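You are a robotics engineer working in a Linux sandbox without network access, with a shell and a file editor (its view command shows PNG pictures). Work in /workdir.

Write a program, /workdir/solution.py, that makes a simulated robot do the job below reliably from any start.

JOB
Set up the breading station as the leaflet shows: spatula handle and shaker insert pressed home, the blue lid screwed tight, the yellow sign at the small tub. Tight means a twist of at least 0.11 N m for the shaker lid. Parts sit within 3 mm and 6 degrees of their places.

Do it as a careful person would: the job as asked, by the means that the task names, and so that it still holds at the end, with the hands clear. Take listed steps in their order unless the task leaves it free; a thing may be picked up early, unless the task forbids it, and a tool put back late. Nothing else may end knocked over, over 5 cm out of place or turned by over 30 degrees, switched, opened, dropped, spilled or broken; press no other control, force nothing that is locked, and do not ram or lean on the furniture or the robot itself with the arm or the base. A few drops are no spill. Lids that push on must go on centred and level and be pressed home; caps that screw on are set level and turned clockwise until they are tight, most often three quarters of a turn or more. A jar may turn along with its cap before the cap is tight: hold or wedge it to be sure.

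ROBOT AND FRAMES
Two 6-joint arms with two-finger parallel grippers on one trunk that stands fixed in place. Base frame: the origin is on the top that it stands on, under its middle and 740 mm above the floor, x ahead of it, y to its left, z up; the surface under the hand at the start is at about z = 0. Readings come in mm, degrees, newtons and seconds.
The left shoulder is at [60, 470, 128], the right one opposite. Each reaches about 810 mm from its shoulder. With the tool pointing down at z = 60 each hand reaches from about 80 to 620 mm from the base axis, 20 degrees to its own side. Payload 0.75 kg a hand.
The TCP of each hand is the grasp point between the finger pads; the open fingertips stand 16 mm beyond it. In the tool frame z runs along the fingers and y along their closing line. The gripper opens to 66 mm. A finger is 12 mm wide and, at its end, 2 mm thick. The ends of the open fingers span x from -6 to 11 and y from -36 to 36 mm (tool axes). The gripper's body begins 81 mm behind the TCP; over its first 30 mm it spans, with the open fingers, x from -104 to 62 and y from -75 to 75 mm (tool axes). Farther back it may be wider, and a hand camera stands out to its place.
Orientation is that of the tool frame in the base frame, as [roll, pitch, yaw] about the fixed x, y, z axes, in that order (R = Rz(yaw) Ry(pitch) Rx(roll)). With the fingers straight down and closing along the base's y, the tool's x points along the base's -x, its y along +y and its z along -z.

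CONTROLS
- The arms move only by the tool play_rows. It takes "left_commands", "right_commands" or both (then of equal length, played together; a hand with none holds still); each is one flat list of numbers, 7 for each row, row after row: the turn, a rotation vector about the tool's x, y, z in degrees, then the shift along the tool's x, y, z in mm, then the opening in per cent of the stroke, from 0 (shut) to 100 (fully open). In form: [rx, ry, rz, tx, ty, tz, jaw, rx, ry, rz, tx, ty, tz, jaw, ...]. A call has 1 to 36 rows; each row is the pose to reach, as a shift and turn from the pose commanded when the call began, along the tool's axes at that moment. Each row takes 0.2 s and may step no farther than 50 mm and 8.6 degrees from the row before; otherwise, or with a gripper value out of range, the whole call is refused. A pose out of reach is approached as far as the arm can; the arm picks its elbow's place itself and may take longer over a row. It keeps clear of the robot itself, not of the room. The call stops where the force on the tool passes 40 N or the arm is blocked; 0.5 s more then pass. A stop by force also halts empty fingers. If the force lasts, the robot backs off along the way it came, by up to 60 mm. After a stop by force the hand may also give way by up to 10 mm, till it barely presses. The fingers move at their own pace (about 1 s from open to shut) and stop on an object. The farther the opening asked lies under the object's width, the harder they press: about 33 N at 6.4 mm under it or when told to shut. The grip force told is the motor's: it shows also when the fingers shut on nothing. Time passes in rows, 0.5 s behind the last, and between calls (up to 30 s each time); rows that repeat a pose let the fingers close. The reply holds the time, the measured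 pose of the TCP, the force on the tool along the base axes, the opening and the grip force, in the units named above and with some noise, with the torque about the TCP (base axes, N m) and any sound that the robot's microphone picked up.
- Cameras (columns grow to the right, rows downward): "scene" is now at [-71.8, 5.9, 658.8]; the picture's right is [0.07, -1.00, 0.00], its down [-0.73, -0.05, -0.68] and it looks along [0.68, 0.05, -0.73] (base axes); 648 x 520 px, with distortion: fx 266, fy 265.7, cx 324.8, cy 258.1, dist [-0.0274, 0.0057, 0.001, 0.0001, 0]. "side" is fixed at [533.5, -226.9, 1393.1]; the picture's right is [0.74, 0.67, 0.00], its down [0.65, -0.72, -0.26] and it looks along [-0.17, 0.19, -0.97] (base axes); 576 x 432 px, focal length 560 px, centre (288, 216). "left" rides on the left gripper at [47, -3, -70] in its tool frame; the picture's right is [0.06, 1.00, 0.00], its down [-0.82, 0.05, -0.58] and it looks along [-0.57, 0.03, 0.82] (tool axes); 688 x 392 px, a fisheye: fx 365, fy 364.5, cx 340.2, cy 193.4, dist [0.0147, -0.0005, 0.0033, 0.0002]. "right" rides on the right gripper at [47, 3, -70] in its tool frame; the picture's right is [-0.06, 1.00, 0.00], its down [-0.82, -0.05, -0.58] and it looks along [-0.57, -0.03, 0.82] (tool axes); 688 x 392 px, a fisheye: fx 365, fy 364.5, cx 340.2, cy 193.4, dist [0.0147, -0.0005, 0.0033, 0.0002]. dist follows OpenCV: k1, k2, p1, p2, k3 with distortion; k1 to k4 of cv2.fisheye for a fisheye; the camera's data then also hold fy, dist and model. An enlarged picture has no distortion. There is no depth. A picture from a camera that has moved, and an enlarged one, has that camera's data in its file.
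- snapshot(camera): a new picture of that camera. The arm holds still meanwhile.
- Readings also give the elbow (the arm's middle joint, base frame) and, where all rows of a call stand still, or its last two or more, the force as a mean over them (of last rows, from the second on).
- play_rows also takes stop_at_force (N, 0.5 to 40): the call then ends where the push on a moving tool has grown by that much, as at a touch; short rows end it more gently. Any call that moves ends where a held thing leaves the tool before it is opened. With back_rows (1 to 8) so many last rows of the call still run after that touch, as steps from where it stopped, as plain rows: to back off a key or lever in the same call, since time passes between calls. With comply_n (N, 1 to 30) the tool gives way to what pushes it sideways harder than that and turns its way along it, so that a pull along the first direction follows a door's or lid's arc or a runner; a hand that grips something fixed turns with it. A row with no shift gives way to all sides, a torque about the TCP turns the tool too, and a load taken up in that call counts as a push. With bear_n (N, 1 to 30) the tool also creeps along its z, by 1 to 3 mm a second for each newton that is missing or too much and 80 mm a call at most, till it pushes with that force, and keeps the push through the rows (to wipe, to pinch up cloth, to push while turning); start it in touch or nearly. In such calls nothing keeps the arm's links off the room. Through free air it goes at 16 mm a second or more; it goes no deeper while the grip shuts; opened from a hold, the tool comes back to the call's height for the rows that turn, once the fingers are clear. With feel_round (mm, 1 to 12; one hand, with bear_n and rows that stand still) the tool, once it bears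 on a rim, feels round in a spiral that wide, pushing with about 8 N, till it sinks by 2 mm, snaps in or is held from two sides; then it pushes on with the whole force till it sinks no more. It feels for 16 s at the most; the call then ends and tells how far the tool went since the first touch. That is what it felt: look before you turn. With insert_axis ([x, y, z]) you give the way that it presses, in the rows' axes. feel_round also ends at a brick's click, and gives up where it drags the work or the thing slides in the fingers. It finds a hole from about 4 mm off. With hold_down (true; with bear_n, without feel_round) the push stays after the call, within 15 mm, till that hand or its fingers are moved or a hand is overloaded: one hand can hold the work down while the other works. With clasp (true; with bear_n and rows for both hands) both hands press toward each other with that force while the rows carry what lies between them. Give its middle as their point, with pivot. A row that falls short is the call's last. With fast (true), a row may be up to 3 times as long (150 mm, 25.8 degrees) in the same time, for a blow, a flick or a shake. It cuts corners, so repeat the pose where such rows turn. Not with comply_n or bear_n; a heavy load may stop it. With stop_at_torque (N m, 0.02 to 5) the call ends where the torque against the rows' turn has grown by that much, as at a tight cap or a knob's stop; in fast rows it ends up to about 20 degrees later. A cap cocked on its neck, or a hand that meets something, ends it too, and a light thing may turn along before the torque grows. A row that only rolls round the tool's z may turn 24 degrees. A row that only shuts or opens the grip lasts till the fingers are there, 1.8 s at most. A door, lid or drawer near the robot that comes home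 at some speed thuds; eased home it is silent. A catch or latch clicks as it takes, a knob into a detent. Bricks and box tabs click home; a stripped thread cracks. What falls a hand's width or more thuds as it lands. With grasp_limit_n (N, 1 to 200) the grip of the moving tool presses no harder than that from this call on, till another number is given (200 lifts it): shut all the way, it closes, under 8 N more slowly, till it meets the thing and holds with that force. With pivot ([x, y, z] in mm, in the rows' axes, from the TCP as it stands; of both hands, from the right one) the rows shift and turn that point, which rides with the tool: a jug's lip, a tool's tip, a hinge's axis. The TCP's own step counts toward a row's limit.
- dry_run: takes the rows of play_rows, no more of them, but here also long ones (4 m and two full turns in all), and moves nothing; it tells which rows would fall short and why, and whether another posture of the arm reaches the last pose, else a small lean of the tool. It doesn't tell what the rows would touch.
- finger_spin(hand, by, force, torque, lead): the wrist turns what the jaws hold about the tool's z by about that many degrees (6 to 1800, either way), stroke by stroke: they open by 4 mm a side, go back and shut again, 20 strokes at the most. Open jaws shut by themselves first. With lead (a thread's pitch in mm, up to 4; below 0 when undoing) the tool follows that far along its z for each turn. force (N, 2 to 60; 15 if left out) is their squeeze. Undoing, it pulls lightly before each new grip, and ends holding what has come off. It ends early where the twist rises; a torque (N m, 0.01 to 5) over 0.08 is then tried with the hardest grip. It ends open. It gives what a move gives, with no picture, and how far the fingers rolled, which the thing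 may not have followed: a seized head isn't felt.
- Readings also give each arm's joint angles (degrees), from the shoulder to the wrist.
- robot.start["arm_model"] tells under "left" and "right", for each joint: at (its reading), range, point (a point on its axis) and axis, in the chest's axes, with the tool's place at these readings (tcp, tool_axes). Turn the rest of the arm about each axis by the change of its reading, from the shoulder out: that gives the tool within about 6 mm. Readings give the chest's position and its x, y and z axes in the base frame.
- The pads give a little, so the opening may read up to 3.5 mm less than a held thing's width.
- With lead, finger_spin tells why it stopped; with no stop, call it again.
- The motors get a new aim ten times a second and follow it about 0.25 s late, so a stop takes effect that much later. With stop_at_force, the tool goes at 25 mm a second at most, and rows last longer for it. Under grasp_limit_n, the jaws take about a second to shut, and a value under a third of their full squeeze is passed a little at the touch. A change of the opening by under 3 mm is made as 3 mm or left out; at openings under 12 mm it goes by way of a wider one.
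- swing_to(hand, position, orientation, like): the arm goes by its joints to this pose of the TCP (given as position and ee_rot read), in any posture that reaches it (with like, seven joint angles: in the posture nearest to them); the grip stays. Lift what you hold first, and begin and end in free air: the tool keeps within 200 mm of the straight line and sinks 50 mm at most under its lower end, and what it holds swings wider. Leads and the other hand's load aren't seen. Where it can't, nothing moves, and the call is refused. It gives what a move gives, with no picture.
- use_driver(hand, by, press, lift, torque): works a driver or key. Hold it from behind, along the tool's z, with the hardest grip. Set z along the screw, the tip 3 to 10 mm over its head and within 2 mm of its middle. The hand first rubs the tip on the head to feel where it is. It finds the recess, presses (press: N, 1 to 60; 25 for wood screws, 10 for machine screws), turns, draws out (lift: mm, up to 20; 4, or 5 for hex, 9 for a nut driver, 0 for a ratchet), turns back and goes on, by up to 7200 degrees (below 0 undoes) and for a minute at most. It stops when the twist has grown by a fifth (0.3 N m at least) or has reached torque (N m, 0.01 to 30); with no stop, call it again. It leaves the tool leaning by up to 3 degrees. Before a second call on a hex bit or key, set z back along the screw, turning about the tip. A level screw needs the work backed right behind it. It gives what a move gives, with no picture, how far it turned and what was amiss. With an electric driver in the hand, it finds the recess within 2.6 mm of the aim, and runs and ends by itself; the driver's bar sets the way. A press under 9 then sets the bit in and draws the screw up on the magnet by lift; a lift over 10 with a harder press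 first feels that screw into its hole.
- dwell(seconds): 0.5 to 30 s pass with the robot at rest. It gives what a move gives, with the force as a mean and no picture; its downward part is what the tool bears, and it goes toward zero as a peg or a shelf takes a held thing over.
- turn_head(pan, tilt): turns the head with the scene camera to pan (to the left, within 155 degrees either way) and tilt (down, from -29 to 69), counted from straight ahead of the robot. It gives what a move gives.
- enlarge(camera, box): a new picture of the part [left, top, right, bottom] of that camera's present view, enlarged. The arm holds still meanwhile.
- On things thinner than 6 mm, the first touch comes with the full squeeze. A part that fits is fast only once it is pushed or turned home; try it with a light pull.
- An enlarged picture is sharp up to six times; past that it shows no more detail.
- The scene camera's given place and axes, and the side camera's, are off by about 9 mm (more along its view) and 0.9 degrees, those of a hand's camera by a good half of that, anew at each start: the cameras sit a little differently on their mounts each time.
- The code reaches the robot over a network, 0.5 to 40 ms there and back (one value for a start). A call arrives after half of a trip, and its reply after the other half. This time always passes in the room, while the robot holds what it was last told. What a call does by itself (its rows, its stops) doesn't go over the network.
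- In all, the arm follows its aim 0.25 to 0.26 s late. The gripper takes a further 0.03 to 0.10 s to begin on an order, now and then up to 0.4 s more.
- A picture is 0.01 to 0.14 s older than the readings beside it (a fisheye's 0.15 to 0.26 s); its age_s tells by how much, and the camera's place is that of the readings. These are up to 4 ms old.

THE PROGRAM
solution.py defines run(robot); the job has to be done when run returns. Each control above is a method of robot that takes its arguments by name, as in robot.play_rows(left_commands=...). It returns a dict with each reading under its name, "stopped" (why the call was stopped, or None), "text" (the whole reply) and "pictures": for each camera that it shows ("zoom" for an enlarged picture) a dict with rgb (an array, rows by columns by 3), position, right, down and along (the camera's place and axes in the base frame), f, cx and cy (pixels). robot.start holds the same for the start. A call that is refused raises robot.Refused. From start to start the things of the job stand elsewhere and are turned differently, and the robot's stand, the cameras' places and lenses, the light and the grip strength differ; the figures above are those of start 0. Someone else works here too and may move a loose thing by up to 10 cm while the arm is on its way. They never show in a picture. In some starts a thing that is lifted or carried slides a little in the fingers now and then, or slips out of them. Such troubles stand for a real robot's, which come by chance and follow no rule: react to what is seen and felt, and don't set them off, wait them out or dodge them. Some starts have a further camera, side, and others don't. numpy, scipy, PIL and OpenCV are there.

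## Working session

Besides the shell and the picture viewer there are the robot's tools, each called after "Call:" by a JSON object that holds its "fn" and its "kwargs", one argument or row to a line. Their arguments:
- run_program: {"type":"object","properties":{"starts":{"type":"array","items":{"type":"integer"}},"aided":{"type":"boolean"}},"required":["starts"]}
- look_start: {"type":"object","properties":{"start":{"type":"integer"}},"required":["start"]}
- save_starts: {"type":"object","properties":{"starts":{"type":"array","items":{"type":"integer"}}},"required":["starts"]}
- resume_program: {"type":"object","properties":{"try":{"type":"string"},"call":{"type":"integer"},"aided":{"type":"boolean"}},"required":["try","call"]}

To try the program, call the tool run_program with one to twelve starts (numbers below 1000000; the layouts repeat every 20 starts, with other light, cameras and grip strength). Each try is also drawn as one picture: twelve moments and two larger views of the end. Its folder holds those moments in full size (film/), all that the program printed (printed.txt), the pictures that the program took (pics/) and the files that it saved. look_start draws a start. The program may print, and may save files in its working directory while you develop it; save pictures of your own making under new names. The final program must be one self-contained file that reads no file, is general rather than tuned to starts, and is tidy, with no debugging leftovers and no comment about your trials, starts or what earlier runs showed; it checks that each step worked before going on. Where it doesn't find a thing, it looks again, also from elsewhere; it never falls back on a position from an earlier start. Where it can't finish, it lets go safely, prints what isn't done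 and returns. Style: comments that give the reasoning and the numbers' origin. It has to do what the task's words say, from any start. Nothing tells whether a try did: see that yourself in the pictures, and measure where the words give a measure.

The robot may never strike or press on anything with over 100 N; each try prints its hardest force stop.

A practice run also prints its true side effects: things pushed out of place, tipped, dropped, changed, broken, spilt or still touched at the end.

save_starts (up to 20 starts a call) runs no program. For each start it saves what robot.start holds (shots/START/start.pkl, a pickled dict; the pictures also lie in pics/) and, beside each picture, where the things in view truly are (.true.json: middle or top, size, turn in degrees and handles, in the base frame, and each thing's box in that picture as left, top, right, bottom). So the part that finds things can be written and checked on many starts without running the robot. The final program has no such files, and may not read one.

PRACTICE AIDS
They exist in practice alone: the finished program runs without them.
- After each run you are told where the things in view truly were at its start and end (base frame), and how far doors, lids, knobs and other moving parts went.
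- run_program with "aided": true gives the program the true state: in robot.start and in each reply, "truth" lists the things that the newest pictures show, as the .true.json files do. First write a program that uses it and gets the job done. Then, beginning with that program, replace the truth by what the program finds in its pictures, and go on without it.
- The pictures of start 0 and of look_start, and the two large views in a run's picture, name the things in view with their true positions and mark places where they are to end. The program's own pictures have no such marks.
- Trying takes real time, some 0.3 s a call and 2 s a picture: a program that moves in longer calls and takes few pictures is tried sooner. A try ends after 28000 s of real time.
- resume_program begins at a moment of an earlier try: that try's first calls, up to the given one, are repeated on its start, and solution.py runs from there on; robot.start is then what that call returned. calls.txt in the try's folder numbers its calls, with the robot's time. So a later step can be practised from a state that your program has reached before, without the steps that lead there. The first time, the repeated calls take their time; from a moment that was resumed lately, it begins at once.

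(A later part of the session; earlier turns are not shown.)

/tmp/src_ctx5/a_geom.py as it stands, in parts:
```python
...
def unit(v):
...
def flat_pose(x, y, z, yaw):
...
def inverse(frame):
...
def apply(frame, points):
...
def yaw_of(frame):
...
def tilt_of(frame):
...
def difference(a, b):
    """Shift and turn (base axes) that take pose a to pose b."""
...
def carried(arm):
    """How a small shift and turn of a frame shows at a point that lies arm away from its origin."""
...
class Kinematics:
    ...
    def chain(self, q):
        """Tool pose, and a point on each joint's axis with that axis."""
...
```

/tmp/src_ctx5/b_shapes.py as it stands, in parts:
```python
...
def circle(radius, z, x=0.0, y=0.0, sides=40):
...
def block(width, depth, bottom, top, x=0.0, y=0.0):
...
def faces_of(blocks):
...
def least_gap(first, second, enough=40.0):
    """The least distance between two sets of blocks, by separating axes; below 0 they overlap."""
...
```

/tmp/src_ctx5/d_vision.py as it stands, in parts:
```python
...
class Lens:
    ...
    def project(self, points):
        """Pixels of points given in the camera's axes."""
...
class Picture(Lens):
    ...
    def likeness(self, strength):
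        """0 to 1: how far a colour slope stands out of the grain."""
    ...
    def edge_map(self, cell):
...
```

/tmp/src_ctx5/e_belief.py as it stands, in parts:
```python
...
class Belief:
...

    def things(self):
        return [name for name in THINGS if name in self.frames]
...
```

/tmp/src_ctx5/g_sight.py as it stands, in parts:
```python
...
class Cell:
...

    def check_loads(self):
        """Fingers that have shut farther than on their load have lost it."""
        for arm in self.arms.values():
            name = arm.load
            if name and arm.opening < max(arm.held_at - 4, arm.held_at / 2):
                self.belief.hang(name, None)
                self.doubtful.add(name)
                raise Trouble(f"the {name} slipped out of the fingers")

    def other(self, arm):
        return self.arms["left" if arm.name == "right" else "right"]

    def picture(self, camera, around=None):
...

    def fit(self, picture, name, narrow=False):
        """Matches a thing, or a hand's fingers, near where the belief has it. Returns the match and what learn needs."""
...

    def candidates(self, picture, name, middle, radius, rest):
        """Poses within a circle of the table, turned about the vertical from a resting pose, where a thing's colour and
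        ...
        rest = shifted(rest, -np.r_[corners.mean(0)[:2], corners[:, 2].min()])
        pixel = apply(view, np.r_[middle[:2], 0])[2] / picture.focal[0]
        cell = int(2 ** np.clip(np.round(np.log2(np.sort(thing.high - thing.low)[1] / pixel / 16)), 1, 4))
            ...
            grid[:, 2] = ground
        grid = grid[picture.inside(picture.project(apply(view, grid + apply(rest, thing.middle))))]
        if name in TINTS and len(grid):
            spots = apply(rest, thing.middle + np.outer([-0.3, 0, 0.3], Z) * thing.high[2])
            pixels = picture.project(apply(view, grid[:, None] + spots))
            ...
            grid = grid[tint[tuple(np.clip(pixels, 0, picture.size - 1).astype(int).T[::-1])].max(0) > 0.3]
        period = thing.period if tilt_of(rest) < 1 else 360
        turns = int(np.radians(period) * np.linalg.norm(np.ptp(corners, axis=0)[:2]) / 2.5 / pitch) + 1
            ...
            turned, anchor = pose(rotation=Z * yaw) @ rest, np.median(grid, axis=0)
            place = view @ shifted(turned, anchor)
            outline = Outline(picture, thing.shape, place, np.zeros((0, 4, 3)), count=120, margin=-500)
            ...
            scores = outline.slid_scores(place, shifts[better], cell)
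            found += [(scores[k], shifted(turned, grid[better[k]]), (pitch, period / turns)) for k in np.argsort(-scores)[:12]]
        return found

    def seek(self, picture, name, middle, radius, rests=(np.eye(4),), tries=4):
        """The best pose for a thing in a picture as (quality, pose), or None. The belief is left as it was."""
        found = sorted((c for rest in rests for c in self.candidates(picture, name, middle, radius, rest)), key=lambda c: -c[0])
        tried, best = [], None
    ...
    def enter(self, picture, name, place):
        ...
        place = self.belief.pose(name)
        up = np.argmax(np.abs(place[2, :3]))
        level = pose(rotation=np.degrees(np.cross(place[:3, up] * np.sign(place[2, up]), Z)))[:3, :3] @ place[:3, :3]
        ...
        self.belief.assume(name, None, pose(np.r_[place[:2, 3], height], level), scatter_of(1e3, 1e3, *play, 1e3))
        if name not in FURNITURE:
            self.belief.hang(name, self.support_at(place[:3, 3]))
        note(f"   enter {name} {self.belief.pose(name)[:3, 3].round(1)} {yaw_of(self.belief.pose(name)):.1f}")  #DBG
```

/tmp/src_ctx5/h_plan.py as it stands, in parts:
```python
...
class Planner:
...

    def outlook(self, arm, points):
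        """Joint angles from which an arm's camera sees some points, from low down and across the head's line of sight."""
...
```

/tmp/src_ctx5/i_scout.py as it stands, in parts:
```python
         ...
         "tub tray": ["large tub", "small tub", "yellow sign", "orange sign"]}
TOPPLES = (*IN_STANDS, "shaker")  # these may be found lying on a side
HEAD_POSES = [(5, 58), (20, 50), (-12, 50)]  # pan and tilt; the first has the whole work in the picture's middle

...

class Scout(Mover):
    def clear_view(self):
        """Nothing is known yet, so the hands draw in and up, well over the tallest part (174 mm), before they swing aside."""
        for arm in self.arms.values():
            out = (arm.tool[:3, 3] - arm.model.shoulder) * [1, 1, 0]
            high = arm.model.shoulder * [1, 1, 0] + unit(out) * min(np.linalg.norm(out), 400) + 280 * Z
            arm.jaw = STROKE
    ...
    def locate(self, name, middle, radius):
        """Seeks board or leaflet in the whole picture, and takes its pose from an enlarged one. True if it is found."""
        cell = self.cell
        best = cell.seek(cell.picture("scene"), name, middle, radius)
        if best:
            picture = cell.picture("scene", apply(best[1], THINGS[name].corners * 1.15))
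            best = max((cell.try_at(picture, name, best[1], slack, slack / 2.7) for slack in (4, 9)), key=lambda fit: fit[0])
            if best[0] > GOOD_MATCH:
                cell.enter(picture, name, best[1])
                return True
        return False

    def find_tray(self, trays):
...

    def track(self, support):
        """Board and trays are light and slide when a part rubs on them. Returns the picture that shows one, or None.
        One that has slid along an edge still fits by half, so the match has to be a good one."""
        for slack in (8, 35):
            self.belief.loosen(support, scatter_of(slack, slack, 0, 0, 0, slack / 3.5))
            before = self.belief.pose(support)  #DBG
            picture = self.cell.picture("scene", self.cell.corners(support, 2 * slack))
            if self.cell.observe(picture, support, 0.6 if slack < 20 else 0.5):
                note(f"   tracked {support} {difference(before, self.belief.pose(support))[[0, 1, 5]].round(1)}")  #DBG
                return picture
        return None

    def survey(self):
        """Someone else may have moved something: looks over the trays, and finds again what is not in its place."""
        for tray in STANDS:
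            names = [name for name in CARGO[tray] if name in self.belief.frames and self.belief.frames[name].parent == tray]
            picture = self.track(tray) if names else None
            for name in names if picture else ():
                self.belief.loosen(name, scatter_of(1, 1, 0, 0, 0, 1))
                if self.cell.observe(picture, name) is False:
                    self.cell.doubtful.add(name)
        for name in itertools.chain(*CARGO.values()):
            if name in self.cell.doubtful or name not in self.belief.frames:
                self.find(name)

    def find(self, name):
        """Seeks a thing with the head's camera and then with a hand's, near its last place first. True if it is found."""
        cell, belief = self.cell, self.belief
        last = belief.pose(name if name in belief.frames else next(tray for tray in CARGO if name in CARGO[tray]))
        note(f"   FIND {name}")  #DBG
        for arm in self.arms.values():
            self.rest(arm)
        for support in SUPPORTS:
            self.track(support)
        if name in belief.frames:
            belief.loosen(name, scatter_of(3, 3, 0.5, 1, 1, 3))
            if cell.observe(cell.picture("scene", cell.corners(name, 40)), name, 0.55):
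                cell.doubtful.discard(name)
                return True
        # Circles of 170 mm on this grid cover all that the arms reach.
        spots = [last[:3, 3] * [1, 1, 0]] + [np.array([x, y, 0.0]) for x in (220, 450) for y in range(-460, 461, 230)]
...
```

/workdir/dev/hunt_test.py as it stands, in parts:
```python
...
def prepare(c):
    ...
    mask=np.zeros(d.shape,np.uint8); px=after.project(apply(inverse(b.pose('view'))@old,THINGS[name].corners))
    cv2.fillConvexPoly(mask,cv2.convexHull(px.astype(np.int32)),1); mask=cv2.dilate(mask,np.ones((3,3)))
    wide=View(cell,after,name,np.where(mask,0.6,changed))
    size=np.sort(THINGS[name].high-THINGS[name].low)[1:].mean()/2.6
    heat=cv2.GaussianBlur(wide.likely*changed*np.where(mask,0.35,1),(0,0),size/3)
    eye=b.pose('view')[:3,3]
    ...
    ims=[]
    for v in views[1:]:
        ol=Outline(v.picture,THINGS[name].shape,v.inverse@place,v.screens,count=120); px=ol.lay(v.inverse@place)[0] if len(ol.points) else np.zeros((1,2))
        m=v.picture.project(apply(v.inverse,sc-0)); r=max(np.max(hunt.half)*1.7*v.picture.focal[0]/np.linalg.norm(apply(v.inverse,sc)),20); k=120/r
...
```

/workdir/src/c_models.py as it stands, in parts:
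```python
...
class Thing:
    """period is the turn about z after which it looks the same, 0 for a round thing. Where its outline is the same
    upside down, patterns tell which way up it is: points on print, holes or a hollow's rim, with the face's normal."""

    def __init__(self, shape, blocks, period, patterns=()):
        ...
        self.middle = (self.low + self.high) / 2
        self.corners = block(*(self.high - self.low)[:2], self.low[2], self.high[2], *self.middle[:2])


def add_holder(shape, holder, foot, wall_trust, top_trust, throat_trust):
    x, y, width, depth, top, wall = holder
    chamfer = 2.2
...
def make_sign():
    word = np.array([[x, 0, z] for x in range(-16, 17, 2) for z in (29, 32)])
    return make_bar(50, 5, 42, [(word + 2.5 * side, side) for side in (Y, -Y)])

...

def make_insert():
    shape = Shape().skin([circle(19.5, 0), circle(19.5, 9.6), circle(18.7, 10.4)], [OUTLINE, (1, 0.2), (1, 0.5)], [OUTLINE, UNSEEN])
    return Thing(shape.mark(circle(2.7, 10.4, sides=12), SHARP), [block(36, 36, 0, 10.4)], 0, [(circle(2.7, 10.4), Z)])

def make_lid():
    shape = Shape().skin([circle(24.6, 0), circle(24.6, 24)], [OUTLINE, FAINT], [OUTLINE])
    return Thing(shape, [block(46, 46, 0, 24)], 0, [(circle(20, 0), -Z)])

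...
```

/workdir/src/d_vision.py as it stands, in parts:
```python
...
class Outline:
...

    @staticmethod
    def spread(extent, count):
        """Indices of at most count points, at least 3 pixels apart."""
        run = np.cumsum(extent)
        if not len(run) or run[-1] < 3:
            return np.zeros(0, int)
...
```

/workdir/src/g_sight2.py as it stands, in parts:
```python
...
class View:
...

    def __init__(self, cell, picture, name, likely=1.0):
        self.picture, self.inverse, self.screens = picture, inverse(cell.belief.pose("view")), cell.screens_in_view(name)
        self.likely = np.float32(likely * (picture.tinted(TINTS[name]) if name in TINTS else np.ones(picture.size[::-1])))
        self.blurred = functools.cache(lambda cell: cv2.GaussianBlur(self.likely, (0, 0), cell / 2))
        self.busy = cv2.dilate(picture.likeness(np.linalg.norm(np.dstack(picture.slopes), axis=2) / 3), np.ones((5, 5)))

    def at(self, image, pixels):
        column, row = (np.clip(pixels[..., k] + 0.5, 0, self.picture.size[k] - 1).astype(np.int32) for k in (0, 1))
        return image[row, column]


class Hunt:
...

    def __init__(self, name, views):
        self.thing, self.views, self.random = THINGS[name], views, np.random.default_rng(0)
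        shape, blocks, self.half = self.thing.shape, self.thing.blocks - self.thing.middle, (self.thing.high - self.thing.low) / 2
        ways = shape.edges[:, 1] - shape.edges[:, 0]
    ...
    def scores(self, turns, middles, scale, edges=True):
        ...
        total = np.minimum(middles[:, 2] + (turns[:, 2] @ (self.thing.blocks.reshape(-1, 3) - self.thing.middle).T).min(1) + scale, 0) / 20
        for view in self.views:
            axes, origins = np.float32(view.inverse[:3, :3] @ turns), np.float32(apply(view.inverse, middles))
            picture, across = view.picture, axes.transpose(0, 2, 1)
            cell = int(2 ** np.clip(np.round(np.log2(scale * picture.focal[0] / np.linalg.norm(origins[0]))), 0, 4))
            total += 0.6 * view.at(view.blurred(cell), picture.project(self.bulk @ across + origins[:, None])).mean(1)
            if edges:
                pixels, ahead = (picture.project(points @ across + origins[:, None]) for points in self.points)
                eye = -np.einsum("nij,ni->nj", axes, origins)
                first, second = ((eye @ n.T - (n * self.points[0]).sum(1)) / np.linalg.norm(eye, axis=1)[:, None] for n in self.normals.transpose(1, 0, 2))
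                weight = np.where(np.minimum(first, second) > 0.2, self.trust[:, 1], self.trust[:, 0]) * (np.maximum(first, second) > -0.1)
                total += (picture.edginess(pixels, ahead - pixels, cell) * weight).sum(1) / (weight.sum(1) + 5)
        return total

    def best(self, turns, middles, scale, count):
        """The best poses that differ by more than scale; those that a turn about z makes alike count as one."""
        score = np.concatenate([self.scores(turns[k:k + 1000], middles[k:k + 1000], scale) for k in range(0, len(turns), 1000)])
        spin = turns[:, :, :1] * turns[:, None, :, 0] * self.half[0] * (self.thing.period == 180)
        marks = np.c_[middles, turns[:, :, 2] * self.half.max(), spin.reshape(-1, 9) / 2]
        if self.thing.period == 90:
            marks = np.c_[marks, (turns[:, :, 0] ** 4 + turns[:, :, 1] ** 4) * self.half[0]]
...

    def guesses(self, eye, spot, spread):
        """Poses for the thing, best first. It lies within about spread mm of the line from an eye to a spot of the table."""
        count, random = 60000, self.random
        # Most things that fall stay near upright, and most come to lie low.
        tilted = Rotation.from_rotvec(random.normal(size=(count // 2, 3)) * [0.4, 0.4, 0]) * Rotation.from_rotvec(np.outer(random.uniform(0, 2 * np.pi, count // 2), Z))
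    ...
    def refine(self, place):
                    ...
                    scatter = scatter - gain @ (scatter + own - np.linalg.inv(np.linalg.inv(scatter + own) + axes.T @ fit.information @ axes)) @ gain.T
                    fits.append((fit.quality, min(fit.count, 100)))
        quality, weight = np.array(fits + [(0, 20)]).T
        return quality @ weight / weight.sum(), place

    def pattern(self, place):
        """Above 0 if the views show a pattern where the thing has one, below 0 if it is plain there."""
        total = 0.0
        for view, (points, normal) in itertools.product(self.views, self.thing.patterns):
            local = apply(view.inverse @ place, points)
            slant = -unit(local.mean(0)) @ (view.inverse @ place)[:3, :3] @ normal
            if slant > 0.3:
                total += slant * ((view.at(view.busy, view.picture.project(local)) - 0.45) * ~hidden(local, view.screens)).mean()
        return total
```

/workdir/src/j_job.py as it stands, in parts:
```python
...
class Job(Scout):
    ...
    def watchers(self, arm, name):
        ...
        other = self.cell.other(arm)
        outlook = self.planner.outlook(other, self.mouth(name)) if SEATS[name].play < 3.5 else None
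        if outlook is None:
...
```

View /workdir/m0.png

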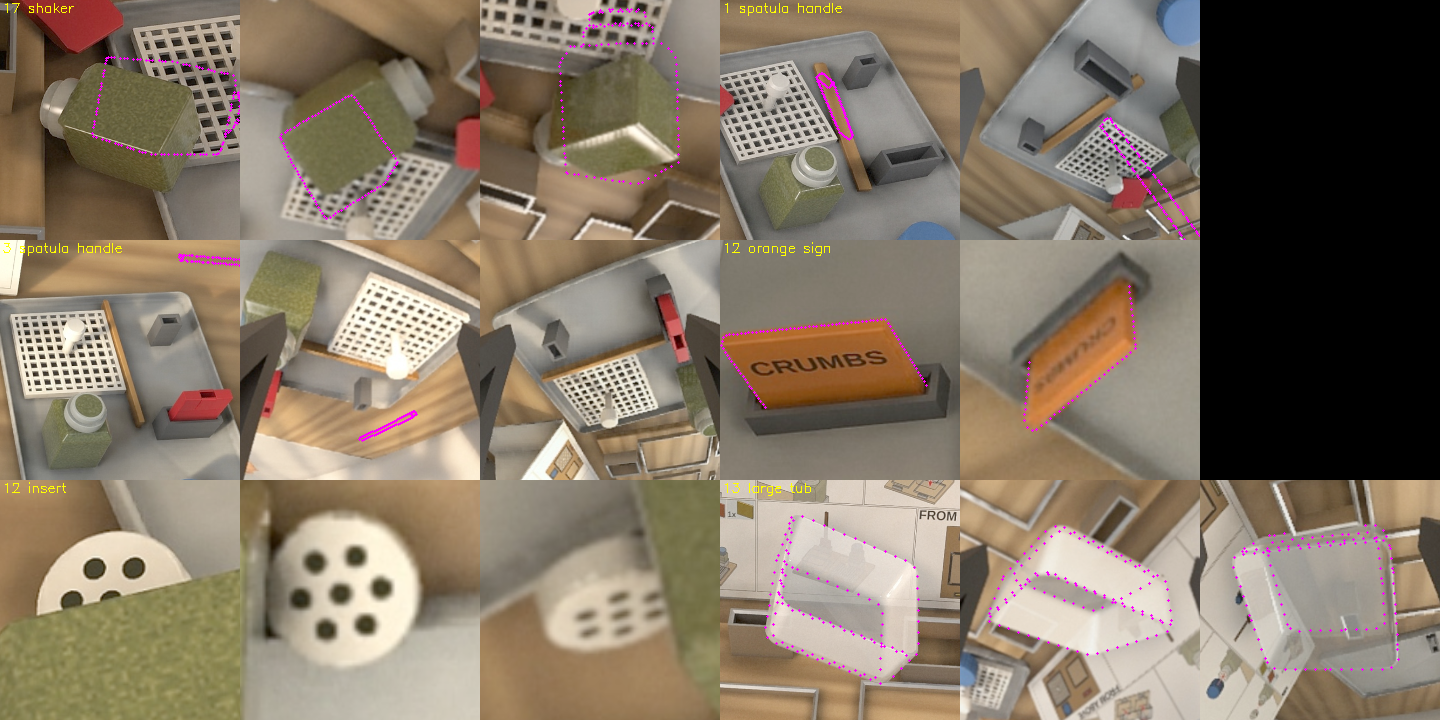

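```bash
cd /workdir && python3 - <<'E'
exec(open('/workdir/dev/sub.py').read())
f='src/g_sight2.py'
sub(f,'''        self.busy = cv2.dilate(picture.likeness(np.linalg.norm(np.dstack(picture.slopes), axis=2) / 3), np.ones((5, 5)))
''','''        # Where edges lie thick, as on the sifter's grid, any outline finds some.
        self.clutter = functools.cache(lambda cell: cv2.GaussianBlur(picture.edge_map(cell).mean(0, dtype=np.float32), (0, 0), 3) / 255)
''')
sub(f,'''    def at(self, image, pixels):
        column, row = (np.clip(pixels[..., k] + 0.5, 0, self.picture.size[k] - 1).astype(np.int32) for k in (0, 1))
        return image[row, column]
''','''    @staticmethod
    def at(image, pixels):
        column, row = (np.clip(pixels[..., k] + 0.5, 0, image.shape[1 - k] - 1).astype(np.int32) for k in (0, 1))
        return image[row, column]
''')
cut(f,'            total += 0.6 * view.at','        return total\n\n    def best','''            eye = -np.einsum("nij,ni->nj", axes, origins)
            # The more of the picture a pose explains, the better it is; a bar seen end on explains little.
            area = np.abs(unit(eye)) @ unit(1 / self.half)
            total += (0.3 + 0.7 * area) * (view.at(view.blurred(cell), picture.project(self.bulk @ across + origins[:, None])).mean(1) - 0.2)
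            if edges:
                pixels, ahead = (picture.project(points @ across + origins[:, None]) for points in self.points)
                first, second = ((eye @ n.T - (n * self.points[0]).sum(1)) / np.linalg.norm(eye, axis=1)[:, None] for n in self.normals.transpose(1, 0, 2))
                weight = np.where(np.minimum(first, second) > 0.2, self.trust[:, 1], self.trust[:, 0]) * (np.maximum(first, second) > -0.1)
                lengths = np.sqrt(np.maximum(1 - (unit(eye) @ (self.points[1] - self.points[0]).T) ** 2, 0))
                fits = picture.edginess(pixels, ahead - pixels, cell) - view.at(view.clutter(cell), pixels / cell + 0.5)
                total += 1.5 * (fits * weight * lengths).sum(1) / (weight.sum(1) + 15)
''')
cut(f,'    def pattern(self, place):',None,'''    def pattern(self, place):
        """Above 0 if the views show a pattern where the thing has one, below 0 if it is plain there."""
        total = 0.0
        for view, (points, ways, normal) in itertools.product(self.views, self.thing.patterns):
            local, ahead = apply(view.inverse @ place, [points, points + 0.1 * ways])
            slant, pixels = -unit(local.mean(0)) @ (view.inverse @ place)[:3, :3] @ normal, view.picture.project(local)
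            if slant > 0.3:
                cell = 2 if view.picture.focal[0] < 2 * local[0, 2] else 4
                shown = view.picture.edginess(pixels, view.picture.project(ahead) - pixels, cell) - 0.25
                total += slant * (shown * ~hidden(local, view.screens)).mean()
        return total
''')
sub(f,'''                    fits.append((fit.quality, min(fit.count, 100)))
        quality, weight = np.array(fits + [(0, 20)]).T
''','''                fits.append((fit.quality, min(fit.count, 100)) if fit and fit.count >= 25 else (0.25, 40))
        quality, weight = np.array(fits).T
''')
f='src/c_models.py'
sub(f,"points on print, holes or a hollow's rim, with the face's normal.","points on the edges of print, a hole or a hollow, the ways\n    that those run, and the face's normal.")
sub(f,"for z in (29, 32)])\n    return make_bar(50, 5, 42, [(word + 2.5 * side, side) for side in (Y, -Y)])","for z in (26.5, 29.5)])\n    return make_bar(50, 5, 42, [(word + 2.5 * side, Z, side) for side in (Y, -Y)])")
sub(f,"[(circle(2.7, 10.4), Z)]","[ring_pattern(2.7, 10.4, Z)]")
sub(f,"[(circle(20, 0), -Z)]","[ring_pattern(20, 0, -Z)]")
sub(f,"def make_insert():",'''def ring_pattern(radius, z, normal):
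    return circle(radius, z), np.cross(Z, circle(1, 0)), normal


def make_insert():''')
f='dev/hunt_test.py'
sub(f,"np.ones((3,3))","np.ones((5,5))"); sub(f,"np.where(mask,0.35,1)","np.where(mask,0.12,1)")
sub(f,"""    ims=[]
    for v in views[1:]:""","""    if 'sign' in name:
        g=np.array(np.meshgrid(np.arange(-25,25,.5),0,np.arange(42,0,-.5)))[:,0].transpose(2,1,0); o=[]
        for v in views[1:]:
            side=np.sign(inverse(v.inverse@place)[1,3]); gg=g*[-side,1,1]+[0,2.5*side,0]
            im=np.ascontiguousarray(v.picture.sample(v.picture.rgb,v.picture.project(apply(v.inverse@place,gg)))); cv2.putText(im,'+-'[int(side<0)],(2,80),0,.5,(255,255,255),1); o.append(im)
        cv2.imwrite(f"/tmp/w/s_{c['id'].replace(' ','_')}.png",np.vstack(o+[o[0]*0]*(3-len(o)))[...,::-1])
    ims=[]
    for v in views[1:]:""")
E
cat > /tmp/ht.sh <<'E'
cd /workdir; (python3 dev/hunt_test.py insert large lid orange shaker > /tmp/h1.txt 2>&1 &) ; timeout 560 python3 dev/hunt_test.py sifter small spatula yellow > /tmp/h2.txt 2>&1; sleep 5
cat /tmp/h1.txt /tmp/h2.txt | grep -v ^OK; cat /tmp/h1.txt /tmp/h2.txt | grep ^OK | python3 -c "
import sys,re
o={}
for l in sys.stdin:
    n=re.search(r'OK +\d+ (.*?) +v\d',l).group(1); p=re.search(r'pat (\S+) (\S+)',l)
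    o.setdefault(n,[]).append(re.search(r'q (\S+)',l).group(1)[1:]+(f'/{abs(float(p.group(1))-float(p.group(2))):.1f}' if p else ''))
for n in o: print(n,*o[n])"
E
bash /tmp/ht.sh; python3 -c "
import cv2,numpy as np,glob
cv2.imwrite('/workdir/m0.png',np.hstack([cv2.imread(f) for f in sorted(glob.glob('/tmp/w/s_*'))]))"
```

```text
BAD 12 insert          v2 spot 149 q 0.18 k4 off [ -72 -134   -6] tilt 170/27 pat 0.00 -0.18 11+2s
BAD 0 lid              v2 spot 12 q 0.72 k0 off [ 0  0 -1] tilt 179/0 pat 0.11 0.00 11+1s
BAD 1 lid              v2 spot 2 q 0.89 k1 off [ 1 -1  0] tilt 179/0 pat 0.03 0.00 11+2s
BAD 12 lid             v1 spot 16 q 0.92 k0 off [ 0  0 -1] tilt 178/0 pat 0.01 0.00 8+1s
BAD 9 small tub        v1 spot 158 q 0.36 k0 off [-90 -63  77] tilt 118/0  9+3s
BAD 12 spatula handle  v1 spot 43 q 0.36 k4 off [132  15  -3] tilt 80/3  7+1s
BAD 3 spatula handle   v2 spot 235 q 0.29 k1 off [ 171 -145   -4] tilt 90/90  5+1s
insert .93/0.7 .82/0.6 .81/0.6 .85/0.8 .89/0.7
large tub .63 .64 .53 .48 .50 .53 .69
lid .80/0.1 .89/0.1 .86/0.1 .84/1.1 .90/0.0
orange sign .79/0.2 .79/0.2 .89/0.3 .86/0.4 .70/0.5 .86/0.4 .83/0.5
shaker .64 .67 .61 .62 .58 .54 .55
sifter .67 .72 .70 .78 .71 .65
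small tub .63 .65 .64 .60 .64 .56 .71
spatula handle .80 .85 .82 .78 .84
spatula head .66 .75 .64 .71 .69 .77 .71
yellow sign .90/0.2 .87/0.2 .87/0.1 .84/0.4 .83/0.4 .81/0.2 .89/0.3
```

View /workdir/m0.png

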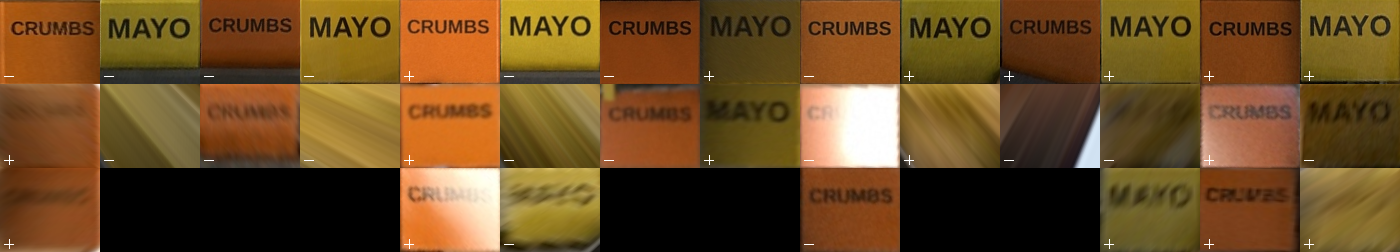

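```bash
cd /workdir && git mv 2>/dev/null; mv src/g_sight2.py src/gh_hunt.py && python3 - <<'E'
exec(open('/workdir/dev/sub.py').read())
f='src/gh_hunt.py'
sub(f,'''                cell = 2 if view.picture.focal[0] < 2 * local[0, 2] else 4
                shown = view.picture.edginess(pixels, view.picture.project(ahead) - pixels, cell) - 0.25
''','''                cell = 1 if view.picture.focal[0] < 1.2 * local[0, 2] else 2
                shown = view.picture.edginess(pixels, view.picture.project(ahead) - pixels, cell) - 0.25
''')
sub(f,'''    def __init__(self, name, views):
        self.thing, self.views, self.random = THINGS[name], views, np.random.default_rng(0)
''','''    def __init__(self, name, whole, close):
        self.thing, self.whole, self.close, self.random = THINGS[name], whole, close, np.random.default_rng(0)
''')
sub(f,'''        for view in self.views:
            axes, origins''','''        for view in [self.whole, *self.close]:
            axes, origins''')
sub(f,"            for view in self.views:\n                # Each","            for view in self.close:\n                # Each")
sub(f,"itertools.product(self.views, self.thing.patterns)","itertools.product(self.close, self.thing.patterns)")
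sub(f,'''    def guesses(self, eye, spot, spread):
        """Poses for the thing, best first. It lies within about spread mm of the line from an eye to a spot of the table."""
        count, random = 60000, self.random
''','''    def guesses(self, spot, spread):
        """Poses for the thing, best first. It lies within about spread mm of the head's line of sight to a spot of the table."""
        count, random, eye = 60000, self.random, inverse(self.whole.inverse)[:3, 3]
''')
open('/workdir/'+f,'a').write('''
    def right_way_up(self, place):
        """Of a pose and the one upside down from it, the one that the thing's patterns bear out."""
        return max((place, self.thing.upside_down(place)), key=self.pattern)
''')
f='src/c_models.py'
sub(f,"(26.5, 29.5)","(27, 30)")
sub(f,'''self.high[2], *self.middle[:2])
''','''self.high[2], *self.middle[:2])

    def upside_down(self, place):
        return place @ pose(Z * self.high[2], X * 180)
''')
f='src/g_sight.py'
cut(f,"    def check_loads(self):","    def other(self",'''    def check_loads(self):
        """Fingers that have shut farther than on their load have lost it. Till it is found again the belief keeps it
        deep under the spot where it fell, in nobody's way."""
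        for arm in self.arms.values():
            name = arm.load
            if name and arm.opening < max(arm.held_at - 4, arm.held_at / 2):
                self.belief.hang(name, None)
                self.belief.frames[name].local[2, 3] -= 1000
                self.doubtful.add(name)
                raise Trouble(f"the {name} slipped out of the fingers")

''')
cut(f,"    def candidates(self","        pixel = apply(view",'''    def candidates(self, picture, name, middle, radius):
        """Upright poses within a circle of the table where a thing's colour and outline fit the picture.
        Each comes with its score and with the coarseness of the grid that was tried."""
        thing, view = THINGS[name], inverse(self.belief.pose("view"))
''')
sub(f,"grid + apply(rest, thing.middle)","grid + thing.middle")
sub(f,"spots = apply(rest, thing.middle + np.outer([-0.3, 0, 0.3], Z) * thing.high[2])","spots = np.outer([0.2, 0.5, 0.8], Z) * thing.high[2]")
cut(f,"        period = thing.period if","            place = view @ shifted",'''        turns = int(np.radians(thing.period) * np.linalg.norm(thing.high[:2]) / 1.25 / pitch) + 1
        found = []
        for yaw in np.arange(turns if len(grid) else 0) * thing.period / turns:
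            turned, anchor = pose(rotation=Z * yaw), np.median(grid, axis=0)
''')
sub(f,"(pitch, period / turns)","(pitch, thing.period / turns)")
sub(f,"radius, rests=(np.eye(4),), tries=4):","radius, tries=4):")
sub(f,"sorted((c for rest in rests for c in self.candidates(picture, name, middle, radius, rest)), key=lambda c: -c[0])","sorted(self.candidates(picture, name, middle, radius), key=lambda candidate: -candidate[0])")
cut(f,"        up = np.argmax(np.abs","        if name not in FURNITURE:\n            self.belief.hang",'''        height = 0 if name in FURNITURE else self.ground(place[None, :3, 3])[0]
        play = (0.2, 0.05, 0.05) if name in FURNITURE else (0.6, 1.5, 1.5) if name in IN_STANDS else (0.6, 0.3, 0.3)
        self.belief.assume(name, None, flat_pose(*place[:2, 3], height, yaw_of(place)), scatter_of(1e3, 1e3, *play, 1e3))
''')
f='src/i_scout.py'
sub(f,'TOPPLES = (*IN_STANDS, "shaker")  # these may be found lying on a side\n','')
sub(f,'''class Scout(Mover):
''','''class Scout(Mover):
    def __init__(self, robot):
        super().__init__(robot)
        self.memory = None, {}  # the head's whole picture at the last survey, and where the parts then were

''')
sub(f,'''        """Seeks board or leaflet in the whole picture, and takes its pose from an enlarged one. True if it is found."""
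        cell = self.cell
        best = cell.seek(cell.picture("scene"), name, middle, radius)
        if best:
            picture = cell.picture("scene", apply(best[1], THINGS[name].corners * 1.15))
            best = max((cell.try_at(picture, name, best[1], slack, slack / 2.7) for slack in (4, 9)), key=lambda fit: fit[0])
            if best[0] > GOOD_MATCH:
                cell.enter(picture, name, best[1])
                return True
        return False
''','''        """Seeks board, leaflet or a tray in the whole picture, and takes its pose from an enlarged one. Returns that, or None."""
        cell = self.cell
        best = cell.seek(cell.picture("scene"), name, middle, radius)
        if best:
            picture = cell.picture("scene", apply(best[1], THINGS[name].corners * 1.15))
            fits = [cell.try_at(picture, name, best[1] @ pose(rotation=Z * flip), slack, slack / 2.7)
                    for slack in (4, 9) for flip in (0, 180)[:1 + (name in STANDS)]]
            best = max(fits, key=lambda fit: fit[0])
            if best[0] > GOOD_MATCH:
                cell.enter(picture, name, best[1])
                return picture
        return None
''')
cut(f,"    def track(self, support):",None,'''    def track(self, support):
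        """Board and trays are light and slide when a part rubs on them. Returns the picture that shows one, or None.
        One that has slid along an edge still fits by half, so the match has to be a good one."""
        for slack in (8, 35):
            self.belief.loosen(support, scatter_of(slack, slack, 0, 0, 0, slack / 3.5))
            before = self.belief.pose(support)  #DBG
            picture = self.cell.picture("scene", self.cell.corners(support, 2 * slack))
            if self.cell.observe(picture, support, 0.6 if slack < 20 else 0.5):
                note(f"   tracked {support} {difference(before, self.belief.pose(support))[[0, 1, 5]].round(1)}")  #DBG
                return picture
        return None

    def survey(self):
        """A part may have fallen, or someone else may have moved one. With both arms out of the way, looks whether each
        is where it is believed to be, and seeks those that are not."""
        cell, belief = self.cell, self.belief
        for arm in self.arms.values():
            self.rest(arm)
        pictures = {None: None}
        for support in (*SUPPORTS, None):
            picture = support and (self.track(support) or self.locate(support, belief.pose(support)[:3, 3], 150))
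            for name in PARTS:
                if name in belief.frames and name not in cell.doubtful and belief.root(name) == (support or name):
                    belief.loosen(name, scatter_of(0.7, 0.7, 0, 0, 0, 0.7))
                    if not picture or cell.observe(picture, name) is False:
                        picture = None
                        if cell.observe(cell.picture("scene", cell.corners(name, 20)), name) is False:
                            cell.doubtful.add(name)
        whole = cell.picture("scene"), belief.pose("view")
        # What fell may hide what it fell on, so it comes first.
        missing = [name for name in PARTS if name in cell.doubtful or name not in belief.frames]
        for name in sorted(missing, key=lambda name: name not in belief.frames or belief.pose(name)[2, 3] > -500):
            self.find(name, *whole)
        if not cell.doubtful:
            self.memory = whole[0], {name: belief.pose(name) for name in PARTS}

    def spots(self, name, picture, eye, near):
        """Where in the head's whole picture a thing may be. Returns how likely each pixel is the thing's, and spots of the
        table with the doubt about each (mm), likeliest first. Since the last survey only what has moved shows a change."""
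        (before, poses), view = self.memory, inverse(eye)
        changed, left = np.ones(picture.size[::-1], np.float32), np.zeros(picture.size[::-1], np.uint8)
        if before:
            change = np.linalg.norm(picture.colour - before.colour, axis=2)
            changed = np.clip(change / (3 * np.median(change)) - 1, 0, 1)  # the median is the grain
            outline = cv2.convexHull(picture.project(apply(view @ poses[name], THINGS[name].corners)).astype(np.int32))
            left = cv2.dilate(cv2.fillConvexPoly(left, outline, 1), np.ones((5, 5)))
        likely = np.where(left, 0.6, changed) * (picture.tinted(TINTS[name]) if name in TINTS else 1)
        size = np.sort(THINGS[name].high - THINGS[name].low)[1:].mean()
        heat = cv2.GaussianBlur(np.float32(likely * np.where(left, 0.2, 1)), (0, 0), size * picture.focal[0] / 2100)
        grid = np.array(np.meshgrid(np.arange(60, 700, 4), np.arange(-700, 700, 4), 0)).reshape(3, -1).T
        heat = View.at(heat, picture.project(apply(view, grid)))
        # What shows no change is hidden, most likely near where it was last.
        merit, out = (heat + 0.02) / (1 + (np.linalg.norm(grid[:, :2] - near[:2], axis=1) / 200) ** 2), []
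        for _ in range(6):
            best = merit.argmax()
            out.append((grid[best].astype(float), 8 + THINGS[name].high.max() / 6 if heat[best] > 0.1 else 45))
            merit = merit * (np.linalg.norm(grid - grid[best], axis=1) > 70)
        return likely, out

    def close_views(self, name, spot):
        """Views of a spot by the head's camera, and by the hands' from two other sides."""
        cell, reach = self.cell, 2 * THINGS[name].high.max() if name in ("small tub", "large tub", "sifter") else THINGS[name].high.max()
        around = spot + block(reach + 100, reach + 100, 0, 70)
        for arm in self.arms.values():
            self.rest(arm)
        views, eyes = [cell.keep(cell.picture("scene", around), name)], []
        for _ in range(2):
            outlooks = [(*self.planner.outlook(arm, around, (35, 50, 65), eyes), arm) for arm in self.arms.values()]
            _, joints, arm = min(outlooks, key=lambda outlook: outlook[0])
            if joints is not None:
                self.rest(cell.other(arm))
                self.travel(arm, joints)
                picture = cell.picture(arm.name)
                for support in SUPPORTS:
                    cell.observe(picture, support)
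                views.append(cell.keep(picture, name))
                eyes.append(self.belief.pose("view")[:3, 3])
        return views

    def find(self, name, picture, eye):
        """Seeks a thing that may lie anyhow, spot by spot, and enters it if it is found."""
        cell, belief = self.cell, self.belief
        note(f"   FIND {name}")  #DBG
        last = belief.pose(name if name in belief.frames else next(tray for tray in CARGO if name in CARGO[tray]))
        cell.doubtful.add(name)
        likely, spots = self.spots(name, picture, eye, last[:3, 3])
        whole = View(picture, eye, None, likely)
        for spot, spread in spots:
            hunt, best = Hunt(name, whole, self.close_views(name, spot)), (GOOD_MATCH, None)
            for guess in hunt.guesses(spot, spread) + [place for place in (last, self.memory[1].get(name)) if place is not None]:
                quality, place = hunt.refine(guess)
                # It rests on something and lies in nothing.
                gap = least_gap(apply(place, THINGS[name].blocks), self.planner.obstacles(but=cell.doubtful))
                note(f"      hunt {name} spot {spot} {spread:.0f}: q {quality:.2f} gap {gap:.1f} at {apply(place, THINGS[name].middle).round()} tilt {tilt_of(place):.0f}")  #DBG
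                quality -= 0.1 * (gap > 6) + 0.1 * (gap < -6)
                best = max(best, (quality, place), key=lambda fit: fit[0])
            if best[1] is not None:
                place = hunt.right_way_up(best[1])
                lever = carried(-place[:3, :3] @ THINGS[name].middle)
                belief.put(name, Frame("scene camera", inverse(belief.pose("scene camera")) @ place), np.zeros((6, 6)))
                belief.hang(name, None)
                belief.loosen(name, lever @ scatter_of(1.2, 1.2, 1.2, 1.5, 1.5, 1.5) @ lever.T)
                belief.hang(name, cell.support_at(apply(place, THINGS[name].middle)))
                cell.doubtful.discard(name)
                note_found(self, name, best[0])  #DBG
                return
''')
sub(f,'''HEAD_POSES =''','''PARTS = list(itertools.chain(*CARGO.values()))
HEAD_POSES =''')
f='src/gh_hunt.py'
cut(f,"    def __init__(self, cell, picture, name","        self.blurred",'''    def __init__(self, picture, eye, screens, likely):
        self.picture, self.inverse, self.screens, self.likely = picture, inverse(eye), screens, np.float32(likely)
''')
f='src/g_sight.py'
sub(f,"    def fit(self, picture",'''    def keep(self, picture, name):
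        """The newest picture as a view in which to hunt for a thing."""
        likely = picture.tinted(TINTS[name]) if name in TINTS else np.full(picture.size[::-1], 0.2)
        return View(picture, self.belief.pose("view"), self.screens_in_view(name), likely)

    def fit(self, picture''')
f='src/e_belief.py'
sub(f,"    def things(self):",'''    def root(self, name):
        return name if self.frames[name].parent is None else self.root(self.frames[name].parent)

    def things(self):''')
f='src/h_plan.py'
cut(f,"    def outlook(self, arm, points):",None,'''    def outlook(self, arm, points, dips=(15, 30, 45), eyes=()):
        """Cost and joint angles of a posture from which an arm's camera sees a box of points, across the lines of sight
        of the head and of any other eyes; of the given angles of view, the lowest is best."""
        target, head = points.mean(0), self.belief.pose("scene camera")
        obstacles = np.r_[self.obstacles(arm=self.cell.other(arm)), [points]]
        sights, faces, options = unit(target - np.array([head[:3, 3], *eyes])), self.cell.screens(arm.name, arm), []
        for yaw, dip, distance in itertools.product(range(0, 360, 20), dips, (240, 320, 400)):
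            tool = self.aimed(arm, target, yaw, dip, distance)
            camera, joints = tool @ self.belief.frames[arm.camera].local, arm.joints_for(tool)
            parallel = ((sights @ camera[:3, 2]) ** 2).sum()
            cost = arm.strain(joints) / 3 + 2 * parallel + dip / 60 + distance / 500 + np.abs(joints - arm.joints).max() / 200
            options.append((cost, joints, camera))

        def surcharge(option):
            _, joints, camera = option
            if self.room(arm, joints, STROKE, obstacles) < 35:
                return np.inf
            own = faces_of(np.concatenate(arm.blocks(joints, STROKE)))
            return sum(4 * hidden(apply(inverse(eye), points), apply(inverse(eye), screens)).mean()
                       for eye, screens in ((camera, faces), (head, own)))

        cost, option = cheapest(options, surcharge)
        return cost, option and option[1]
''')
sub('src/j_job.py',"self.planner.outlook(other, self.mouth(name)) if","self.planner.outlook(other, self.mouth(name))[1] if")
E
ls src
```

```text
a_geom.py
b_shapes.py
c_models.py
d_vision.py
e_belief.py
f_arm.py
g_sight.py
gh_hunt.py
h_plan.py
i_scout.py
j_job.py
```

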